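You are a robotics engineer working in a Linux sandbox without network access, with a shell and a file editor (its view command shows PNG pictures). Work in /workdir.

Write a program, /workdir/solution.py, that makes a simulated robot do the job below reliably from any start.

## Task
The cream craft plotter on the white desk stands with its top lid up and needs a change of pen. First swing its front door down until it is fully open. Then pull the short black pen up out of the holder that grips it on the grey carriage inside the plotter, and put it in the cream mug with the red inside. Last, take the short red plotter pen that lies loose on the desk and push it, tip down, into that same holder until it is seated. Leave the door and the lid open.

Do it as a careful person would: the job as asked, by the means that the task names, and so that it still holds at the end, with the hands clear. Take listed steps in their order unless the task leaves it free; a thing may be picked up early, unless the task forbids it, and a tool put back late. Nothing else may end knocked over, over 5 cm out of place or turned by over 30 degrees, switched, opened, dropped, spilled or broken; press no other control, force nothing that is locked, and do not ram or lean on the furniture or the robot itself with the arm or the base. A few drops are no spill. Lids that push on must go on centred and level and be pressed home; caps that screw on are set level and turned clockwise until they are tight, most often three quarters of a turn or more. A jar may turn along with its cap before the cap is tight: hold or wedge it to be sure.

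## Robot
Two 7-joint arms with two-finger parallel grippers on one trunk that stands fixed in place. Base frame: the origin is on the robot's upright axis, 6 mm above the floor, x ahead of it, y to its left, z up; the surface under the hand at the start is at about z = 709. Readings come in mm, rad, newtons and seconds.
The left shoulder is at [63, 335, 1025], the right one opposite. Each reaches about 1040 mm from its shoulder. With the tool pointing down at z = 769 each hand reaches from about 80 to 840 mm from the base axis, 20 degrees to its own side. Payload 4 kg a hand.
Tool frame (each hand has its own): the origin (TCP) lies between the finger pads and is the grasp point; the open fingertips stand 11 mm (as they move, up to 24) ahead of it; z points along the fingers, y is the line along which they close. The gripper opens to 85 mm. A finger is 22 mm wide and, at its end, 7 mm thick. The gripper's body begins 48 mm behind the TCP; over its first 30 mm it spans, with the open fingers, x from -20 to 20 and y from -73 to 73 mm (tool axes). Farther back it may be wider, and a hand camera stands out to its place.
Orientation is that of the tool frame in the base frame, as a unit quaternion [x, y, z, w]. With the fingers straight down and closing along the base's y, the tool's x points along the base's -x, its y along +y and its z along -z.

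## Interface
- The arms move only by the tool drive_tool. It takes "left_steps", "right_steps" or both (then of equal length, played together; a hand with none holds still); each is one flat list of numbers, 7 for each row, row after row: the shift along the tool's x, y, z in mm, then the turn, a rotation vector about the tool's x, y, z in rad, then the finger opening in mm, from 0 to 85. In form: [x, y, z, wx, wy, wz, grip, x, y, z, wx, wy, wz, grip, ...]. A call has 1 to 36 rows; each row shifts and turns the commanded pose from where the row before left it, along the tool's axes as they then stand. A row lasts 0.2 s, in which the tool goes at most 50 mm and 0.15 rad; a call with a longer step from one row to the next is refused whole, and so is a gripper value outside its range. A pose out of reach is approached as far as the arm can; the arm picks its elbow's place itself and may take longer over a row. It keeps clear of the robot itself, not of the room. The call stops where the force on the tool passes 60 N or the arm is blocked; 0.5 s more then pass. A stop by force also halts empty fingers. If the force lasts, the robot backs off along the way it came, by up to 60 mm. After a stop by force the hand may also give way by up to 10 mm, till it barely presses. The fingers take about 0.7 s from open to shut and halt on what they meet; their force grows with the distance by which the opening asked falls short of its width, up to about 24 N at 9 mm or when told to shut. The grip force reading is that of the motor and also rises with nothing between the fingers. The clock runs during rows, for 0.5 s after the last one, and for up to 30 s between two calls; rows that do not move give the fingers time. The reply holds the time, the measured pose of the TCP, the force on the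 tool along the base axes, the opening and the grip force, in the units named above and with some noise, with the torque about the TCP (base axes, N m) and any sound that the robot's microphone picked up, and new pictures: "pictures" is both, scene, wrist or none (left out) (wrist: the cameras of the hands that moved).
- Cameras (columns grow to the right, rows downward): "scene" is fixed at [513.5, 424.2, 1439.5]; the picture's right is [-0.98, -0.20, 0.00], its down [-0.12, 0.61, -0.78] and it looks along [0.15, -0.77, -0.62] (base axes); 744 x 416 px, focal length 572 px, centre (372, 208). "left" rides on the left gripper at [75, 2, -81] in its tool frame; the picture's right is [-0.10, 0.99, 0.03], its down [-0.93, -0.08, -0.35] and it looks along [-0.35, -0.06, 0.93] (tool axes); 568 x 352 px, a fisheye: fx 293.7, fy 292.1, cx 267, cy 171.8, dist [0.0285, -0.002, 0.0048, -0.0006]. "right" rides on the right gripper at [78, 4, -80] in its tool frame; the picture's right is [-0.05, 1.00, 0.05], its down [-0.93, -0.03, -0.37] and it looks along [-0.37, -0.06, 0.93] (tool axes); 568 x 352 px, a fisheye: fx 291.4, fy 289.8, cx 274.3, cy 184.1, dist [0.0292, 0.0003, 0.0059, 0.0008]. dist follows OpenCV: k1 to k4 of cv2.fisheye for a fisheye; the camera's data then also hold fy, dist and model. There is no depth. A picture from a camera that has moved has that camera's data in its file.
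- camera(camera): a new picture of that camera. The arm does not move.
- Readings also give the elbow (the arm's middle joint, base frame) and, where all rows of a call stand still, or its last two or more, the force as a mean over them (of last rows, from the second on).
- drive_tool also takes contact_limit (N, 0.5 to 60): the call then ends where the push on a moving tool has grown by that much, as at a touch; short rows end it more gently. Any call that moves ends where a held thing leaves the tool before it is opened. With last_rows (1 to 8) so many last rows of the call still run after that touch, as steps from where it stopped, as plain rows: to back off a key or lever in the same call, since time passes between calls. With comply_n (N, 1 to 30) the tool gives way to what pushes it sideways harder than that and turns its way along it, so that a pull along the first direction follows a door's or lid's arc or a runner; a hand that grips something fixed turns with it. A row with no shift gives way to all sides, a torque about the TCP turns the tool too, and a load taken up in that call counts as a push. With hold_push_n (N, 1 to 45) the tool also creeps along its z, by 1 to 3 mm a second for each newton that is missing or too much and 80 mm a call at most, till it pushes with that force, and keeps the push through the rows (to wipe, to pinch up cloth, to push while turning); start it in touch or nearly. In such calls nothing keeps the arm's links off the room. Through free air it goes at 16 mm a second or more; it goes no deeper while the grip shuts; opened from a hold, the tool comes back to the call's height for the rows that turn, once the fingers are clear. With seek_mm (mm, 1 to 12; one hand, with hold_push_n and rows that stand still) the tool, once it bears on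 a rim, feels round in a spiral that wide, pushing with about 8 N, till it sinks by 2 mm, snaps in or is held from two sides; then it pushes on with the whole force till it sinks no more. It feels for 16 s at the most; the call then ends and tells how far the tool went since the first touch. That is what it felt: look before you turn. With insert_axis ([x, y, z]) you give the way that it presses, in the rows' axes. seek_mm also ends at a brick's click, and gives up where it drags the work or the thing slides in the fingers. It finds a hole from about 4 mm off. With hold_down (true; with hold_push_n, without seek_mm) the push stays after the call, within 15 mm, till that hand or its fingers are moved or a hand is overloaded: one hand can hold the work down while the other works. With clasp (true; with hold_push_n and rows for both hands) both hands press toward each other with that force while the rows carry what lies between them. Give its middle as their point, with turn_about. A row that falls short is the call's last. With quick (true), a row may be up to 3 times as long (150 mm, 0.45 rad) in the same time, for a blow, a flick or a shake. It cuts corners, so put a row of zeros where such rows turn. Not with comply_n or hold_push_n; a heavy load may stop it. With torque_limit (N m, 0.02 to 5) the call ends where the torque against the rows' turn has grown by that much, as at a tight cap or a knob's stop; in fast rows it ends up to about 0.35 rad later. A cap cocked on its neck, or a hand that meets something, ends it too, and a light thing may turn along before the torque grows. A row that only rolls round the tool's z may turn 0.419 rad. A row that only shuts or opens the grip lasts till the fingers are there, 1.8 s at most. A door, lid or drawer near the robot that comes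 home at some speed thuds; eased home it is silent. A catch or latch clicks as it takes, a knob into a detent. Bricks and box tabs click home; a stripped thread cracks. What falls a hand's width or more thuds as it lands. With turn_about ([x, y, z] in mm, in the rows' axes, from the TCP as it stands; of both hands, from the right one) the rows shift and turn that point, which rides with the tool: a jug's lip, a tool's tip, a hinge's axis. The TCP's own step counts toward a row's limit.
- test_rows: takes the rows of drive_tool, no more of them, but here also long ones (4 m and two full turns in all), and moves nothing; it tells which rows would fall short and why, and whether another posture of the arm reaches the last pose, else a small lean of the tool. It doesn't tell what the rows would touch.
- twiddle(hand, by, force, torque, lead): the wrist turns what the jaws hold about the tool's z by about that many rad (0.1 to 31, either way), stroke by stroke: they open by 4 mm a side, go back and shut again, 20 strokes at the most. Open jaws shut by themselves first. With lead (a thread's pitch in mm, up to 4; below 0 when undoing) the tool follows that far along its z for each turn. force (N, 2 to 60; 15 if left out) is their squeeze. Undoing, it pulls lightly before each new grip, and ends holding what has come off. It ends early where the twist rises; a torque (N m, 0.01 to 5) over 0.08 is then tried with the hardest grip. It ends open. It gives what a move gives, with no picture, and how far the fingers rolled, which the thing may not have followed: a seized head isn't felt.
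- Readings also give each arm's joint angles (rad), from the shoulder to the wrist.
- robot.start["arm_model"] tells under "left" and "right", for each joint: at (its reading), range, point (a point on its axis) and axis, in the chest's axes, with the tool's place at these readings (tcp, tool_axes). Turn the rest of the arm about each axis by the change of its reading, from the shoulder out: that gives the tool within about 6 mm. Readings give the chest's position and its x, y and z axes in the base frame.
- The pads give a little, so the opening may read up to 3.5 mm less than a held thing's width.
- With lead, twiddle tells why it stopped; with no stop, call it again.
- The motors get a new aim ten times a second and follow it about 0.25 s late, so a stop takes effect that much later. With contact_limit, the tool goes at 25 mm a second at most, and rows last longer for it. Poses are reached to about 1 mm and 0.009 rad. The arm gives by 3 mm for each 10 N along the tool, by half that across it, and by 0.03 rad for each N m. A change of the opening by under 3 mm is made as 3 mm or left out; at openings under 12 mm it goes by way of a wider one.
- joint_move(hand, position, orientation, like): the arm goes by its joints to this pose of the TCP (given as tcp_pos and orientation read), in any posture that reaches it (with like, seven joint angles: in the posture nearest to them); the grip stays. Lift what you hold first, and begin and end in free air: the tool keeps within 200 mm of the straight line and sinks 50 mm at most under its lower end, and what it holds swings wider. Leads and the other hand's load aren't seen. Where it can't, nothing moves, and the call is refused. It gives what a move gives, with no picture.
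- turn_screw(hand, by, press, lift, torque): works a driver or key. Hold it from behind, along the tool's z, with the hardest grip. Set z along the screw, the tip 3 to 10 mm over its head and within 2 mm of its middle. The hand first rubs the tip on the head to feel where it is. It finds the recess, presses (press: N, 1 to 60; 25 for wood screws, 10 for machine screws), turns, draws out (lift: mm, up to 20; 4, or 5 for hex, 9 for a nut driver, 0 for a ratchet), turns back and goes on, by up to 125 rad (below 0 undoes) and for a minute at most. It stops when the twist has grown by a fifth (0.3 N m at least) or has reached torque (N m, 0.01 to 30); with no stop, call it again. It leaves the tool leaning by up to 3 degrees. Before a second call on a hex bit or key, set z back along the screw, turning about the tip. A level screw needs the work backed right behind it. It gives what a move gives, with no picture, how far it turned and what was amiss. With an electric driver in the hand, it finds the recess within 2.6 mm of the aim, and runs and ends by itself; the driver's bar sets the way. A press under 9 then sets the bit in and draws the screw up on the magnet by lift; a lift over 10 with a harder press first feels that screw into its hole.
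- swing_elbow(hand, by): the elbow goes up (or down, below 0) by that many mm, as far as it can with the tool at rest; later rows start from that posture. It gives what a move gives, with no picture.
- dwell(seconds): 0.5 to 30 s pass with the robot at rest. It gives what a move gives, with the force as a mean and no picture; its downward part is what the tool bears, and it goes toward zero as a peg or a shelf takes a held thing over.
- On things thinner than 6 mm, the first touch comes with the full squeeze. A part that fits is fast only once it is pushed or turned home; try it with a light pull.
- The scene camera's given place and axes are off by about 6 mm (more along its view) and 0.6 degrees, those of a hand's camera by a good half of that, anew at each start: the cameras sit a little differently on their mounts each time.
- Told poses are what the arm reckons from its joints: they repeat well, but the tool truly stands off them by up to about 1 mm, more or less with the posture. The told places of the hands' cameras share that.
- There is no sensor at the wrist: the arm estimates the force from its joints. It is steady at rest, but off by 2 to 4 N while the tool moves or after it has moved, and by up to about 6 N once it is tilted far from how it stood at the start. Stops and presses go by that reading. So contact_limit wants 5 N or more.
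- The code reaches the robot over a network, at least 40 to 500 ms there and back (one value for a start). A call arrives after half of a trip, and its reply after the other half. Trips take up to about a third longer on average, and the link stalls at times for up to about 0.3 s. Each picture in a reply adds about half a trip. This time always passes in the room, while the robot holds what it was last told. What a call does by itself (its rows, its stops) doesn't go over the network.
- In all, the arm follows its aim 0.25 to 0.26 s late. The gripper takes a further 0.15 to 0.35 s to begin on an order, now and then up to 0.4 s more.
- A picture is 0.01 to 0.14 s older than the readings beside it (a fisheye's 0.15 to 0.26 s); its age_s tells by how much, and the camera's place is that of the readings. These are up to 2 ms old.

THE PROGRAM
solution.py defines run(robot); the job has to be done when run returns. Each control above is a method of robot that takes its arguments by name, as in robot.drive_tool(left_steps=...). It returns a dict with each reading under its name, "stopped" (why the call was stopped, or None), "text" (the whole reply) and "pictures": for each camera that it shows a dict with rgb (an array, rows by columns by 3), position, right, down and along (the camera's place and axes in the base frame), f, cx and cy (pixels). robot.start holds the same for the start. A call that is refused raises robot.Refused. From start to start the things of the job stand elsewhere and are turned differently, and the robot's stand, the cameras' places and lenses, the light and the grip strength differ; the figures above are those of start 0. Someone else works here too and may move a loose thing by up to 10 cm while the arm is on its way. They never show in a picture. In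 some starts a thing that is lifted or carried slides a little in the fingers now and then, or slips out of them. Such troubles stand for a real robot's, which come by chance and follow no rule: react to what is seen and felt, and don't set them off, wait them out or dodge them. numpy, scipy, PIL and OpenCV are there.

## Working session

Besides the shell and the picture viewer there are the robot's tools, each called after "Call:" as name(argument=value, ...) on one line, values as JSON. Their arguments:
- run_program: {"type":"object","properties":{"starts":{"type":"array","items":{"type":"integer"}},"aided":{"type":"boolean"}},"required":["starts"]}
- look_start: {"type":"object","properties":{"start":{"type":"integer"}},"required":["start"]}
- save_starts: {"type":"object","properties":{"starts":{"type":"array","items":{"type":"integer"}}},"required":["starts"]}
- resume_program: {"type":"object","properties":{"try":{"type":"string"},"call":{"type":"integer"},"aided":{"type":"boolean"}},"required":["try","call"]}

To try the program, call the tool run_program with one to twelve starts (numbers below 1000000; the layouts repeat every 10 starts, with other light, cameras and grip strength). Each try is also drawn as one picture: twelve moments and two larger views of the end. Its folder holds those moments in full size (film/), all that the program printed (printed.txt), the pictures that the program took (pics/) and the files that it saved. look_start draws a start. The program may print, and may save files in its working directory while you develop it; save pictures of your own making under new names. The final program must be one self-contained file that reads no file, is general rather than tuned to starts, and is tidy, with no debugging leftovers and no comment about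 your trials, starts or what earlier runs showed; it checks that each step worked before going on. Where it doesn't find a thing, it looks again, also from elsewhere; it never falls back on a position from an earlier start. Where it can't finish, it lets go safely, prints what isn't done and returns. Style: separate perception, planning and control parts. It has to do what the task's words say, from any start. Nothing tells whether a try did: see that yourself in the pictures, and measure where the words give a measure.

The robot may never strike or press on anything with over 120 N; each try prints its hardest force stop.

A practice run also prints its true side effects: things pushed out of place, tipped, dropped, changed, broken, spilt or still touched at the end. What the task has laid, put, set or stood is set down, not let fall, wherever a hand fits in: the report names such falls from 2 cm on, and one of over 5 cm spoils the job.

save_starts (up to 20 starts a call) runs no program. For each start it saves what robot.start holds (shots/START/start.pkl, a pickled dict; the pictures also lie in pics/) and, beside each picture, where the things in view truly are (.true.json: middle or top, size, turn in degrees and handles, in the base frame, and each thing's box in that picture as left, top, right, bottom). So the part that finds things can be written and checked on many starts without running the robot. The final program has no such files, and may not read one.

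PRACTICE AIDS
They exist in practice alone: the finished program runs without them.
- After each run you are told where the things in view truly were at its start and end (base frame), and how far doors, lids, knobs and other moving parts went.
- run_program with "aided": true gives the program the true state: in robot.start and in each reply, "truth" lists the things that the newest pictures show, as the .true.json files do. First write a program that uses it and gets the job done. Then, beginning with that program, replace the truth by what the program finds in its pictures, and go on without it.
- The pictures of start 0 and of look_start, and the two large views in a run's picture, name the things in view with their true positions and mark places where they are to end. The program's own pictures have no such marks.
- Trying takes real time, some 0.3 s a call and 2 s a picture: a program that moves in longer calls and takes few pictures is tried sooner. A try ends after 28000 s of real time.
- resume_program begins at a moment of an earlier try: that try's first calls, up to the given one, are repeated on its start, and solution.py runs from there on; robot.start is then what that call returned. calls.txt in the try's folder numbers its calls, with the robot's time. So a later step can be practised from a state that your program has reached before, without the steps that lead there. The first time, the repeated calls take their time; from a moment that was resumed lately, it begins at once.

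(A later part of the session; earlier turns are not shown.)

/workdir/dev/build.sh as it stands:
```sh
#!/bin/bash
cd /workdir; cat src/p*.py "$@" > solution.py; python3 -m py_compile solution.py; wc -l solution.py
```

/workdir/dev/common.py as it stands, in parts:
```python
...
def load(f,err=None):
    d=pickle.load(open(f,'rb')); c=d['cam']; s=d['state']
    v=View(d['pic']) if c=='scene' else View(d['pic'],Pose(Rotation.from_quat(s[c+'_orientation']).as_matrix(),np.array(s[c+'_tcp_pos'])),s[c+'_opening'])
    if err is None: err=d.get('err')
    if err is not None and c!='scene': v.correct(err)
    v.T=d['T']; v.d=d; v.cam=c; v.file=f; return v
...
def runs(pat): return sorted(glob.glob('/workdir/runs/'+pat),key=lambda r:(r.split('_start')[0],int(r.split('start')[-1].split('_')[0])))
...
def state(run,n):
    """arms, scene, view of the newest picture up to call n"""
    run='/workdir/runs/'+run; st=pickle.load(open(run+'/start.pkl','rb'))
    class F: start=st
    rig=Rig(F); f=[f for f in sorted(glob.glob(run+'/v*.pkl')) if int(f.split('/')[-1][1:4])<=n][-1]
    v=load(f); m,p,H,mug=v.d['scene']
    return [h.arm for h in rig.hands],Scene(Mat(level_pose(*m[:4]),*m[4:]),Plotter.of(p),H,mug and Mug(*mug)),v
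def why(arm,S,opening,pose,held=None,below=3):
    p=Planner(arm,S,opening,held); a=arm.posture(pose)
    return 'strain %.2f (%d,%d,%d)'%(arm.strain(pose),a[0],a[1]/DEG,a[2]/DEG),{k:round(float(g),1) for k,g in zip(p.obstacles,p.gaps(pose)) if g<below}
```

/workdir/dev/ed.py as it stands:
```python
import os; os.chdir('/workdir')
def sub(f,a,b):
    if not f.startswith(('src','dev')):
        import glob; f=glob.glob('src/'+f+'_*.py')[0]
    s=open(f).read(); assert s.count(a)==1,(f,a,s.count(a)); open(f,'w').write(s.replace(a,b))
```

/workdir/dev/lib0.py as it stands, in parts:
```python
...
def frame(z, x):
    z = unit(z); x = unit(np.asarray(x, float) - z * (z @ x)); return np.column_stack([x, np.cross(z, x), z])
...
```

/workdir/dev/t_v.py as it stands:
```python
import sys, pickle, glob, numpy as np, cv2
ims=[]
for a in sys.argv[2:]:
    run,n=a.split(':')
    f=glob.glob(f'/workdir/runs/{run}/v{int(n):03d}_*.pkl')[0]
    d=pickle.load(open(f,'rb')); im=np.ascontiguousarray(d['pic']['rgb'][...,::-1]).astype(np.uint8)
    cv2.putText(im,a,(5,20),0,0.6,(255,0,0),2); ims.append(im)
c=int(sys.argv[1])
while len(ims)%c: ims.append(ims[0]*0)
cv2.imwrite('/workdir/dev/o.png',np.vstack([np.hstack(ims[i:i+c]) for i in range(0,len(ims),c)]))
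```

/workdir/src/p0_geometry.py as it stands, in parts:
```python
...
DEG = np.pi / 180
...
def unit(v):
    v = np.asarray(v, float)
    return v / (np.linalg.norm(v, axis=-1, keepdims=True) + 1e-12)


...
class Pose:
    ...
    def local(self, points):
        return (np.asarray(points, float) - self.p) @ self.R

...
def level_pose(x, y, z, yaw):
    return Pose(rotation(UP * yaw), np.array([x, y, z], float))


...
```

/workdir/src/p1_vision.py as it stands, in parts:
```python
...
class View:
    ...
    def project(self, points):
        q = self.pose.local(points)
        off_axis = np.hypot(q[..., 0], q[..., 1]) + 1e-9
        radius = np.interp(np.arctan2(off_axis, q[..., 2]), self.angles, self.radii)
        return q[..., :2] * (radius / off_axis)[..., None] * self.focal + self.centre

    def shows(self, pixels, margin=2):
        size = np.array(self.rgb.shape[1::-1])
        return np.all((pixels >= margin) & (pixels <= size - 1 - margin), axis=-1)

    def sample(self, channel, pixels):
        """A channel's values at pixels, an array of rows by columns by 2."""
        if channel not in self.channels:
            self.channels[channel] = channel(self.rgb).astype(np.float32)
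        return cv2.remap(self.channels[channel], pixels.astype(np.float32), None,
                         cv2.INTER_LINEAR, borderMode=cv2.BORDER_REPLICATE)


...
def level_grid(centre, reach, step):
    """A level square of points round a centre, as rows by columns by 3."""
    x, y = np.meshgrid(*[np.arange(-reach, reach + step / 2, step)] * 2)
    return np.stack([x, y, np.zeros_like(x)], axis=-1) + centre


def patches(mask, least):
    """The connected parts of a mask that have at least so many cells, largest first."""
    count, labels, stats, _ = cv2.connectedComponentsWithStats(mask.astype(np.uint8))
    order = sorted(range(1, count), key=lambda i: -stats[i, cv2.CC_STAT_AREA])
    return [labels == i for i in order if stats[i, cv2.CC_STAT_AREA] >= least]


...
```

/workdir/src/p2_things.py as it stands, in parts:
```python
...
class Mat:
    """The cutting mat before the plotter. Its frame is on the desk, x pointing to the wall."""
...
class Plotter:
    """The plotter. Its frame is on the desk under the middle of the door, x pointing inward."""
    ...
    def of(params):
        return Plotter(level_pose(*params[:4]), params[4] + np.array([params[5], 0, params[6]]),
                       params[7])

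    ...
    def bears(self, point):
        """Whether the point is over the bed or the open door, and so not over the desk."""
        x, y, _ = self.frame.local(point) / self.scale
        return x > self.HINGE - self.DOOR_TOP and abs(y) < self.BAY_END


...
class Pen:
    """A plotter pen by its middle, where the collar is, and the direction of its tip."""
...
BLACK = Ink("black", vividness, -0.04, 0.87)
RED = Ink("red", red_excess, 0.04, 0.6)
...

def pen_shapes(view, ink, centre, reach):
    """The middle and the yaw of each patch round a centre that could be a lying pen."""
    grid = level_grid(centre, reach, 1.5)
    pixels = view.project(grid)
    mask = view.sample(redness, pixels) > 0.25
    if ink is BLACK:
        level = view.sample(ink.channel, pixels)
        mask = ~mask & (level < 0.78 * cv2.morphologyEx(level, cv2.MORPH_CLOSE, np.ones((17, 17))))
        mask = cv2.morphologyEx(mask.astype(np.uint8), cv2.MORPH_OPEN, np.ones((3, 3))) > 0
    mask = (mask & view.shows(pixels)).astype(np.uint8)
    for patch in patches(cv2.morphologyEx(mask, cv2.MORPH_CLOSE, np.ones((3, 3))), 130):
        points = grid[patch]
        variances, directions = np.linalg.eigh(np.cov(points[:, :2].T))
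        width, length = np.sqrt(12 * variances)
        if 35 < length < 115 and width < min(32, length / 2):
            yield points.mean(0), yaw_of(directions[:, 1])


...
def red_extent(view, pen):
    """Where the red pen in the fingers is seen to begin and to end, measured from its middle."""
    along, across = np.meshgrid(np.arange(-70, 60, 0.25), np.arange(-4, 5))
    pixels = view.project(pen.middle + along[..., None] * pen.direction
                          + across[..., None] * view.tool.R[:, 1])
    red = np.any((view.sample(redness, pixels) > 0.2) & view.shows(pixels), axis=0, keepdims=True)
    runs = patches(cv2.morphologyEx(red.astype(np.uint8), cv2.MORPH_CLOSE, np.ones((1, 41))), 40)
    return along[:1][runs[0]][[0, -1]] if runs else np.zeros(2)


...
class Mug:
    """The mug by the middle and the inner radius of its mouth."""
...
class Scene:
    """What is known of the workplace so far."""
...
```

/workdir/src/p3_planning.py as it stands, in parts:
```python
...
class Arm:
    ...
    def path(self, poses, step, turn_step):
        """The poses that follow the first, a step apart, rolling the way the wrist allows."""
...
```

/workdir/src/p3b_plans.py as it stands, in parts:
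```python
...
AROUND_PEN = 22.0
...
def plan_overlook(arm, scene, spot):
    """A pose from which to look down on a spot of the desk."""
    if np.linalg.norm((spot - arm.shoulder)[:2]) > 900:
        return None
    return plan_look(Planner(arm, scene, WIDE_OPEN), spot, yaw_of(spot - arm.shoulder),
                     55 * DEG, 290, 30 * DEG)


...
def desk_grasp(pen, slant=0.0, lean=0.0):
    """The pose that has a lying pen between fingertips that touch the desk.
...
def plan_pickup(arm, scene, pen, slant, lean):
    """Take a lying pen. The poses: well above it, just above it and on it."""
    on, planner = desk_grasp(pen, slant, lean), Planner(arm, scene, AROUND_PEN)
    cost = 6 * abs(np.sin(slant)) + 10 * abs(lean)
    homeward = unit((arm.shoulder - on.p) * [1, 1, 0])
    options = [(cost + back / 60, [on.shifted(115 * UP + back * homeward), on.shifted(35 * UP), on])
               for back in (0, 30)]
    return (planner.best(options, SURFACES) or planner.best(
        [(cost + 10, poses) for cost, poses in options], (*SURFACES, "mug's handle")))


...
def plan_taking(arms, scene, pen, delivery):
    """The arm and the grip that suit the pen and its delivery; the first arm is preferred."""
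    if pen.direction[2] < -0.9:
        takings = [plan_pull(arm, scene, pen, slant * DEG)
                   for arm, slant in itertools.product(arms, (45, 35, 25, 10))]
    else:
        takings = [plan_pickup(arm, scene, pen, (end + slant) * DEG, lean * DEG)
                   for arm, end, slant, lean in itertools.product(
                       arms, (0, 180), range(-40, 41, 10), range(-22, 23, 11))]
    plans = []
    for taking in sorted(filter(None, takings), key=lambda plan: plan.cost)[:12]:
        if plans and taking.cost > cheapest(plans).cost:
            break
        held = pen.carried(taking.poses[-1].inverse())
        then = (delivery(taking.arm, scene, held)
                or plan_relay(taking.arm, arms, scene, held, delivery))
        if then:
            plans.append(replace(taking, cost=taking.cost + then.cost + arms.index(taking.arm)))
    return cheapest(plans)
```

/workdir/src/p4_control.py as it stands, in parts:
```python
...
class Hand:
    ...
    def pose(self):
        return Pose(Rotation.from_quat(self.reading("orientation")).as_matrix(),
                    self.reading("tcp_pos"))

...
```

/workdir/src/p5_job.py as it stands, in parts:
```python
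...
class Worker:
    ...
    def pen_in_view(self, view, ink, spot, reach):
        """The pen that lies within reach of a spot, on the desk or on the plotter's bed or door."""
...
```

```bash
cd /workdir && cat > dev/t_drop.py <<'EOF'
exec(open('/workdir/dev/common.py').read())
arms,S,v=state('036_start77',103)
c=np.array([641,47,714.7]); grid=level_grid(c,70,1.5); px=v.project(grid); lv=v.sample(BLACK.channel,px)
m=(lv<0.78*cv2.morphologyEx(lv,cv2.MORPH_CLOSE,np.ones((17,17))))
l2=cv2.morphologyEx(lv,cv2.MORPH_OPEN,np.ones((4,4)))
m2=(l2<0.78*cv2.morphologyEx(l2,cv2.MORPH_CLOSE,np.ones((17,17))))
red=v.sample(redness,px)>0.25
cv2.imwrite('dev/o.png',cv2.resize(np.clip(np.hstack([lv,m,l2,m2,red])*255,0,255).astype(np.uint8),None,fx=2.5,fy=2.5,interpolation=cv2.INTER_NEAREST))
arms,S,v=state('036_start76',117)
pen=Pen(np.array([965.3,152,737.]),unit(np.array([-33,94.1,7.8])),1.002)
print(S.plotter.frame.local(pen.middle),S.plotter.frame.R.T@pen.direction)
for arm in arms[:1]:
  for end,slant,lean in itertools.product((0,180),range(-60,61,20),(-33,-11,11,33)):
    on=desk_grasp(pen,(end+slant)*DEG,lean*DEG)
    print(end,slant,lean,*why(arm,S,AROUND_PEN,on,below=-1))
EOF
python3 dev/t_drop.py; grep -n -A6 "def vividness" src/p1*.py
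```

```text
[  23.33 -131.92   30.33] [0.41 0.91 0.08]
0 -60 -33 strain 1.05 (733,54,60) {'lid': -1.0, 'tools': -27.1, 'left end': -34.8}
0 -60 -11 strain 1.32 (792,69,41) {'lid': -37.0, 'tools': -12.2, 'wall': -7.5, 'left end': -34.3}
0 -60 11 strain 1.60 (855,81,22) {'lid': -84.8, 'tools': -7.2, 'wall': -66.5, 'left end': -43.1}
0 -60 33 strain 1.90 (918,92,0) {'lid': -112.3, 'tools': -20.0, 'wall': -124.8, 'left end': -56.7}
0 -40 -33 strain 0.92 (706,34,67) {}
0 -40 -11 strain 1.32 (793,69,48) {'lid': -4.1}
0 -40 11 strain 1.75 (886,86,32) {'lid': -47.5, 'wall': -50.1, 'left end': -5.9}
0 -40 33 strain 2.16 (976,101,13) {'lid': -93.5, 'right housing': -3.9, 'wall': -136.5, 'left end': -1.5}
0 -20 -33 strain 1.00 (723,41,67) {}
0 -20 -11 strain 1.46 (824,75,57) {}
0 -20 11 strain 1.96 (931,94,44) {'lid': -21.0, 'right housing': -5.5, 'keys': -8.7, 'wall': -18.2}
0 -20 33 strain 2.43 (1035,111,28) {'lid': -75.0, 'right housing': -24.5, 'slider': -5.1, 'bar': -7.7, 'wall': -122.6}
0 0 -33 strain 1.25 (778,66,72) {}
0 0 -11 strain 1.71 (878,85,66) {'right housing': -17.3, 'keys': -15.8, 'slider': -5.2, 'bar': -2.8}
0 0 11 strain 2.20 (985,103,58) {'right housing': -31.0, 'keys': -31.9, 'slider': -11.9, 'bar': -9.4}
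0 0 33 strain 2.68 (1089,120,47) {'lid': -37.7, 'right housing': -46.0, 'keys': -17.1, 'slider': -11.5, 'bar': -9.8, 'wall': -85.5}
0 20 -33 strain 1.62 (858,83,79) {'keys': -1.4, 'bar': -5.9}
0 20 -11 strain 2.02 (946,97,77) {'right housing': -20.7, 'keys': -17.7, 'slider': -4.9, 'bar': -10.0}
0 20 11 strain 2.46 (1041,113,74) {'right housing': -39.3, 'keys': -32.0, 'slider': -11.8, 'bar': -10.0, 'right end': -7.4}
0 20 33 strain 2.89 (1135,128,71) {'lid': -15.9, 'right housing': -48.2, 'keys': -30.1, 'slider': -11.8, 'bar': -10.0, 'wall': -31.4, 'right end': -55.6}
0 40 -33 strain 2.04 (950,99,86) {'right housing': -21.5, 'keys': -22.2, 'bar': -9.0}
0 40 -11 strain 2.35 (1016,109,90) {'right housing': -37.6, 'keys': -30.1, 'slider': -1.7, 'bar': -9.9}
0 40 11 strain 2.69 (1091,121,94) {'right housing': -49.1, 'keys': -31.2, 'slider': -10.5, 'bar': -10.0, 'right end': -44.1}
0 40 33 strain 3.03 (1166,134,101) {'right housing': -49.3, 'keys': -31.9, 'slider': -11.7, 'bar': -9.9, 'right end': -91.7}
0 60 -33 strain 2.46 (1040,114,96) {'desk': -19.3, 'right housing': -36.0, 'keys': -31.2, 'bar': -10.0, 'mug': -4.0, "mug's handle": -16.2}
0 60 -11 strain 2.65 (1083,120,106) {'desk': -20.0, 'right housing': -49.1, 'keys': -30.8, 'bar': -10.0}
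0 60 11 strain 2.86 (1129,128,119) {'desk': -20.0, 'right housing': -49.3, 'keys': -31.8, 'slider': -2.2, 'bar': -9.9, 'right end': -7.8, 'right corner': -23.1}
0 60 33 strain 3.09 (1178,136,135) {'desk': -19.3, 'right housing': -49.3, 'keys': -32.0, 'slider': -9.7, 'bar': -9.8, 'right end': -63.0, 'right corner': -48.7}
180 -60 -33 strain 2.46 (1040,114,-83) {'door': -2.0, 'right housing': -36.0, 'keys': -31.2, 'bar': -10.0, 'mug': -4.0, "mug's handle": -16.2}
180 -60 -11 strain 2.65 (1083,120,-73) {'right housing': -49.2, 'keys': -30.0, 'bar': -10.0}
180 -60 11 strain 2.86 (1129,128,-60) {'right housing': -49.2, 'keys': -31.6, 'slider': -2.8, 'bar': -9.9, 'right end': -7.8, 'right corner': -23.1}
180 -60 33 strain 3.09 (1178,136,-44) {'right housing': -49.3, 'keys': -32.0, 'slider': -9.7, 'bar': -10.0, 'right end': -63.0, 'right corner': -48.7}
180 -40 -33 strain 2.04 (950,99,-93) {'right housing': -21.5, 'keys': -22.2, 'bar': -9.0}
180 -40 -11 strain 2.35 (1016,109,-89) {'right housing': -37.6, 'keys': -26.9, 'slider': -1.7, 'bar': -9.9}
180 -40 11 strain 2.69 (1091,121,-85) {'right housing': -48.9, 'keys': -31.6, 'slider': -10.5, 'bar': -10.0, 'right end': -44.1}
180 -40 33 strain 3.03 (1166,134,-78) {'lid': -10.5, 'right housing': -48.8, 'keys': -32.1, 'slider': -11.7, 'bar': -10.0, 'right end': -91.7}
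180 -20 -33 strain 1.62 (858,83,-100) {'keys': -1.4, 'bar': -5.9}
180 -20 -11 strain 2.02 (946,97,-102) {'right housing': -16.5, 'keys': -15.5, 'slider': -4.9, 'bar': -10.0}
180 -20 11 strain 2.46 (1041,113,-105) {'right housing': -39.8, 'keys': -31.8, 'slider': -11.6, 'bar': -9.9, 'right end': -7.4}
180 -20 33 strain 2.89 (1135,128,-108) {'lid': -33.7, 'right housing': -48.0, 'keys': -32.0, 'slider': -11.8, 'bar': -10.0, 'wall': -31.4, 'right end': -55.6}
180 0 -33 strain 1.25 (778,66,-107) {}
180 0 -11 strain 1.71 (878,85,-113) {'right housing': -6.9, 'keys': -10.9, 'slider': -5.2, 'bar': -2.8}
180 0 11 strain 2.20 (985,103,-121) {'right housing': -16.5, 'keys': -20.1, 'slider': -11.9, 'bar': -9.4}
180 0 33 strain 2.68 (1089,120,-132) {'lid': -40.6, 'right housing': -35.8, 'keys': -16.2, 'slider': -11.5, 'bar': -9.8, 'wall': -85.5}
180 20 -33 strain 1.00 (723,41,-112) {}
180 20 -11 strain 1.46 (824,75,-122) {}
180 20 11 strain 1.96 (931,94,-135) {'lid': -21.0, 'wall': -18.2}
180 20 33 strain 2.43 (1035,111,-151) {'lid': -75.0, 'right housing': -9.2, 'slider': -5.1, 'bar': -9.1, 'wall': -122.6}
180 40 -33 strain 0.92 (706,34,-112) {}
180 40 -11 strain 1.32 (793,69,-131) {'lid': -4.1}
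180 40 11 strain 1.75 (886,86,-147) {'lid': -47.5, 'wall': -50.1, 'left end': -5.9}
180 40 33 strain 2.16 (976,101,-166) {'lid': -93.5, 'wall': -136.5, 'left end': -1.5}
180 60 -33 strain 1.05 (733,54,-119) {'bed': -10.5, 'lid': -6.0, 'tools': -27.1, 'left end': -34.8}
180 60 -11 strain 1.32 (792,69,-138) {'bed': -11.0, 'lid': -37.0, 'tools': -12.2, 'wall': -7.5, 'left end': -34.3}
180 60 11 strain 1.60 (855,81,-157) {'bed': -11.0, 'lid': -84.8, 'tools': -7.2, 'wall': -66.5, 'left end': -43.1}
180 60 33 strain 1.90 (918,92,-179) {'lid': -112.3, 'tools': -20.0, 'wall': -124.8, 'left end': -56.7}
71:def vividness(rgb):
72-    """Low on black alone, and high on a colour even where it lies in deep shadow."""
73-    return np.sqrt((rgb.max(-1) + 1.5 * np.ptp(rgb, axis=-1)) / 40)
74-
75-
76-def paleness(rgb):
77-    """High on white and cream, low on black and on strong colours."""
```

View /workdir/dev/o.png

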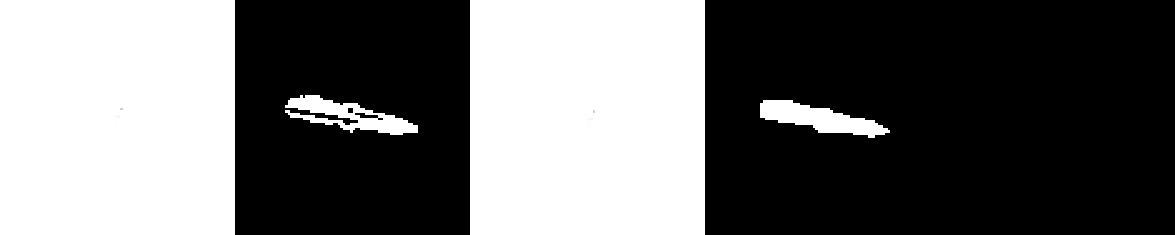

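```bash
cd /workdir && python3 - <<'EOF'
exec(open('/workdir/dev/ed.py').read())
sub('p2','''        level = view.sample(ink.channel, pixels)
        mask = ~mask &''','''        level = cv2.morphologyEx(view.sample(ink.channel, pixels), cv2.MORPH_OPEN, np.ones((3, 3)))
        mask = ~mask &''')
sub('p3b','''    cost = 6 * abs(np.sin(slant)) + 10 * abs(lean)
''','''    cost = 6 * abs(np.sin(slant)) + (10 if abs(lean) < 25 * DEG else 35) * abs(lean)
''')
sub('p3b','''range(-40, 41, 10), range(-22, 23, 11))]''','''range(-40, 41, 10), range(-33, 34, 11))]''')
EOF
cat > dev/t_black2.py <<'EOF'
exec(open('/workdir/dev/common.py').read())
class W(Worker):
    def __init__(s,S): s.scene=S
n=0
for pat in sys.argv[1:]:
  for run in runs(pat):
    for f in sorted(glob.glob(run+'/v*.pkl')):
        tag=f.split('_')[-1][:-4]
        if tag not in('locatepen','pickup','lookintomug'): continue
        v=load(f); m,p,H,mug=v.d['scene']; S=Scene(Mat(level_pose(*m[:4]),*m[4:]),Plotter.of(p),H,mug and Mug(*mug))
        if v.d['held']: continue
        z=S.mat.frame.p[2]; a=v.pose.R[:,2]; spot=v.pose.p+a*(z-v.pose.p[2])/a[2]
        pen=W(S).pen_in_view(v,BLACK,spot,260); n+=1
        if pen or '036_start7'+'7' in run:
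            d=pen and min([np.linalg.norm(pen.middle-t['centre']) for t in v.d['pens']])
            print(os.path.basename(run),os.path.basename(f),pen and pen.middle,d and round(d,1))
print(n,'views')
EOF
(python3 dev/t_black2.py '036_start77' '036_start76' > /tmp/a.txt &  python3 dev/t_black2.py '035*' > /tmp/b.txt; wait); cat /tmp/a.txt /tmp/b.txt
```

```text
036_start77 v095_lookintomug.pkl None None
036_start77 v099_locatepen.pkl [641.22  47.16 714.69] 1.5
036_start77 v103_pickup.pkl [640.8   46.84 714.67] 1.4
036_start77 v129_lookintomug.pkl None None
036_start77 v134_locatepen.pkl [641.05  46.69 714.7 ] 1.7
036_start77 v147_pickup.pkl [640.37  48.25 714.69] 0.5
036_start77 v172_lookintomug.pkl None None
036_start77 v176_locatepen.pkl [640.39  46.8  714.71] 1.3
036_start77 v180_pickup.pkl [640.72  46.78 714.71] 1.4
036_start77 v204_lookintomug.pkl None None
036_start77 v208_locatepen.pkl [640.47  46.73 714.74] 1.4
036_start77 v221_pickup.pkl [640.73  48.51 714.74] 0.9
036_start77 v245_lookintomug.pkl None None
036_start77 v250_locatepen.pkl [640.86  46.81 714.75] 1.5
036_start77 v264_pickup.pkl [641.03  48.72 714.74] 1.3
036_start77 v289_lookintomug.pkl None None
036_start77 v294_locatepen.pkl [640.67  47.03 714.76] 1.2
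036_start77 v298_pickup.pkl [641.06  46.87 714.75] 1.6
036_start77 v321_lookintomug.pkl None None
036_start77 v325_locatepen.pkl [640.92  46.87 714.75] 1.5
036_start77 v329_pickup.pkl [641.29  46.87 714.75] 1.7
036_start76 v117_locatepen.pkl [965.3  151.97 737.05] 1.9
59 views
57 views
```

```bash
cd /workdir && python3 dev/t_v.py 2 036_start76:151 036_start76:162 036_start76:167 036_start76:174
```

```text
(no output)
```

View /workdir/dev/o.png

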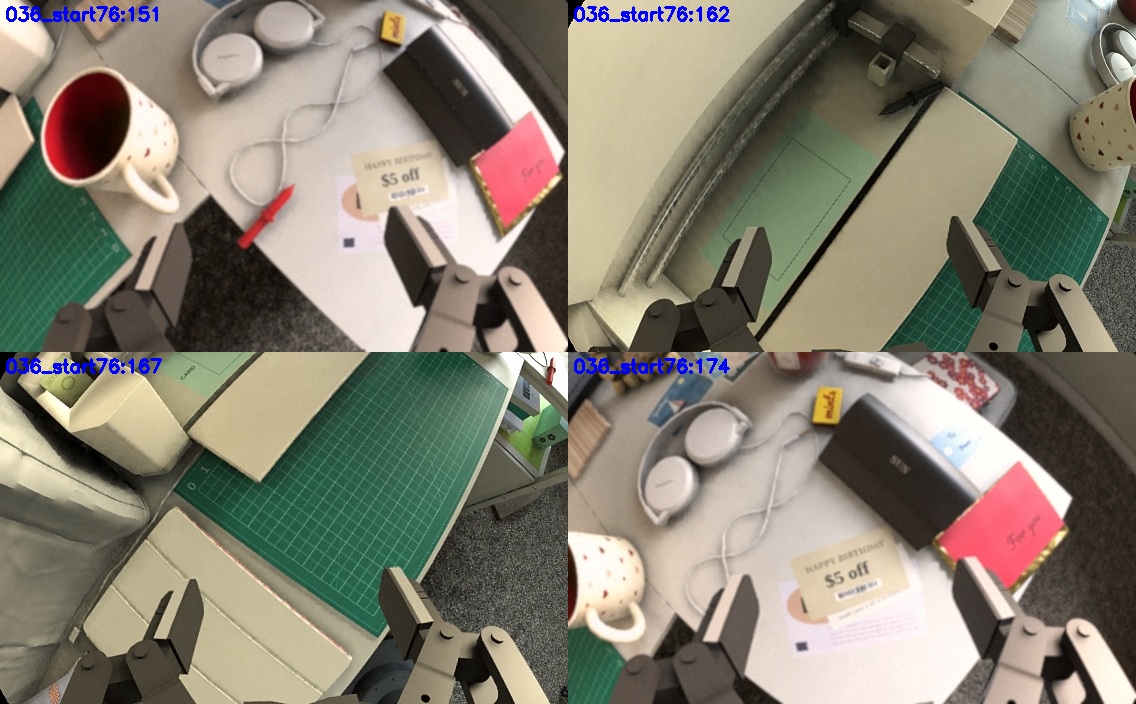

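```bash
cd /workdir && python3 - <<'EOF'
exec(open('/workdir/dev/ed.py').read())
sub('p2','''def pen_shapes(view, ink, centre, reach):
    """The middle and the yaw of each patch round a centre that could be a lying pen."""
    grid = level_grid(centre, reach, 1.5)
    pixels = view.project(grid)
    mask = view.sample(redness, pixels) > 0.25
    if ink is BLACK:
        level = cv2.morphologyEx(view.sample(ink.channel, pixels), cv2.MORPH_OPEN, np.ones((3, 3)))
        mask = ~mask & (level < 0.78 * cv2.morphologyEx(level, cv2.MORPH_CLOSE, np.ones((17, 17))))
        mask = cv2.morphologyEx(mask.astype(np.uint8), cv2.MORPH_OPEN, np.ones((3, 3))) > 0
    mask = (mask & view.shows(pixels)).astype(np.uint8)
    for patch in patches(cv2.morphologyEx(mask, cv2.MORPH_CLOSE, np.ones((3, 3))), 130):
        points = grid[patch]
''','''def ink_patches(view, ink, pixels):
    """The patches of a pen's colour; black ones also as they are without thin slits and cords."""
    red, shown = view.sample(redness, pixels) > 0.25, view.shows(pixels)
    if ink is RED:
        return patches(closed(red & shown, 3), 130)
    level = opened(view.sample(ink.channel, pixels), 3)
    dark = shown & ~red & (level < 0.78 * closed(level, 17))
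    return patches(opened(dark, 3), 130) + patches(opened(dark, 5), 130)


def pen_shapes(view, ink, centre, reach):
    """The middle and the yaw of each patch round a centre that could be a lying pen."""
    grid = level_grid(centre, reach, 1.5)
    for patch in ink_patches(view, ink, view.project(grid)):
        points = grid[patch]
''')
sub('p2','''patches(cv2.morphologyEx(red.astype(np.uint8), cv2.MORPH_CLOSE, np.ones((1, 41))), 40)''','''patches(closed(red, 41), 40)''')
EOF
grep -n "morphologyEx\|dilate\|erode" src/*.py; grep -n -B2 -A12 "^def patches" src/p1*.py
```

```text
250-
251-
252:def patches(mask, least):
253-    """The connected parts of a mask that have at least so many cells, largest first."""
254-    count, labels, stats, _ = cv2.connectedComponentsWithStats(mask.astype(np.uint8))
255-    order = sorted(range(1, count), key=lambda i: -stats[i, cv2.CC_STAT_AREA])
256-    return [labels == i for i in order if stats[i, cv2.CC_STAT_AREA] >= least]
257-
258-
259-def mount_error(views):
260-    """How a hand's camera truly sits, from where its views show the pads of its open fingers."""
261-    mounts = [view.tool.inverse() @ view.told for view in views]
262-    mount = Pose(Rotation.from_matrix([one.R for one in mounts]).mean().as_matrix(),
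263-                 np.mean([one.p for one in mounts], axis=0))
264-    own = [copy.copy(view) for view in views]
```

```bash
cd /workdir && python3 - <<'EOF'
exec(open('/workdir/dev/ed.py').read())
sub('p1','''def patches(mask, least):''','''def opened(image, size):
    """The image without bright things that are thinner than the size."""
    return cv2.morphologyEx(image.astype(np.float32), cv2.MORPH_OPEN, np.ones((size, size)))


def closed(image, size):
    """The image without dark things that are thinner than the size."""
    return cv2.morphologyEx(image.astype(np.float32), cv2.MORPH_CLOSE, np.ones((size, size)))


def patches(mask, least):''')
sub('p3b','''    """A pose from which to look down on a spot of the desk."""
    if np.linalg.norm((spot - arm.shoulder)[:2]) > 900:
        return None
''','''    """A pose from which to look down on a spot of the desk or of the plotter's bed."""
    if np.linalg.norm((spot - arm.shoulder)[:2]) > (1000 if scene.plotter.bears(spot) else 900):
        return None
''')
EOF
(python3 dev/t_black2.py '036_start77' '036_start76' '036_start75' '036_start78' > /tmp/a.txt &  python3 dev/t_black2.py '035*' > /tmp/b.txt; wait); cat /tmp/a.txt /tmp/b.txt | grep -v None
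```

```text
036_start77 v099_locatepen.pkl [641.19  47.14 714.69] 1.5
036_start77 v103_pickup.pkl [640.75  46.84 714.67] 1.4
036_start77 v134_locatepen.pkl [641.05  46.69 714.7 ] 1.7
036_start77 v147_pickup.pkl [640.38  48.25 714.69] 0.5
036_start77 v176_locatepen.pkl [640.41  46.8  714.71] 1.3
036_start77 v180_pickup.pkl [640.71  46.77 714.71] 1.4
036_start77 v208_locatepen.pkl [640.49  46.72 714.74] 1.4
036_start77 v221_pickup.pkl [640.72  48.51 714.74] 0.9
036_start77 v250_locatepen.pkl [640.89  46.81 714.75] 1.5
036_start77 v264_pickup.pkl [641.    48.71 714.74] 1.3
036_start77 v294_locatepen.pkl [640.69  47.02 714.76] 1.2
036_start77 v298_pickup.pkl [641.03  46.86 714.75] 1.6
036_start77 v325_locatepen.pkl [640.95  46.88 714.75] 1.5
036_start77 v329_pickup.pkl [641.32  46.88 714.75] 1.8
036_start76 v117_locatepen.pkl [965.3  151.97 737.05] 1.9
036_start76 v162_locatepen.pkl [965.16 152.09 737.08] 1.8
036_start76 v218_locatepen.pkl [965.3  152.1  737.08] 1.9
036_start76 v279_locatepen.pkl [965.3  152.01 737.05] 1.9
036_start76 v336_locatepen.pkl [965.17 152.06 737.06] 1.8
036_start76 v393_locatepen.pkl [965.4  151.69 737.1 ] 1.8
036_start76 v452_locatepen.pkl [965.32 152.21 737.12] 2.0
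70 views
57 views
```

```bash
cd /workdir; dev/build.sh dev/hooks.py dev/x.py
```

```text
2080 solution.py
```

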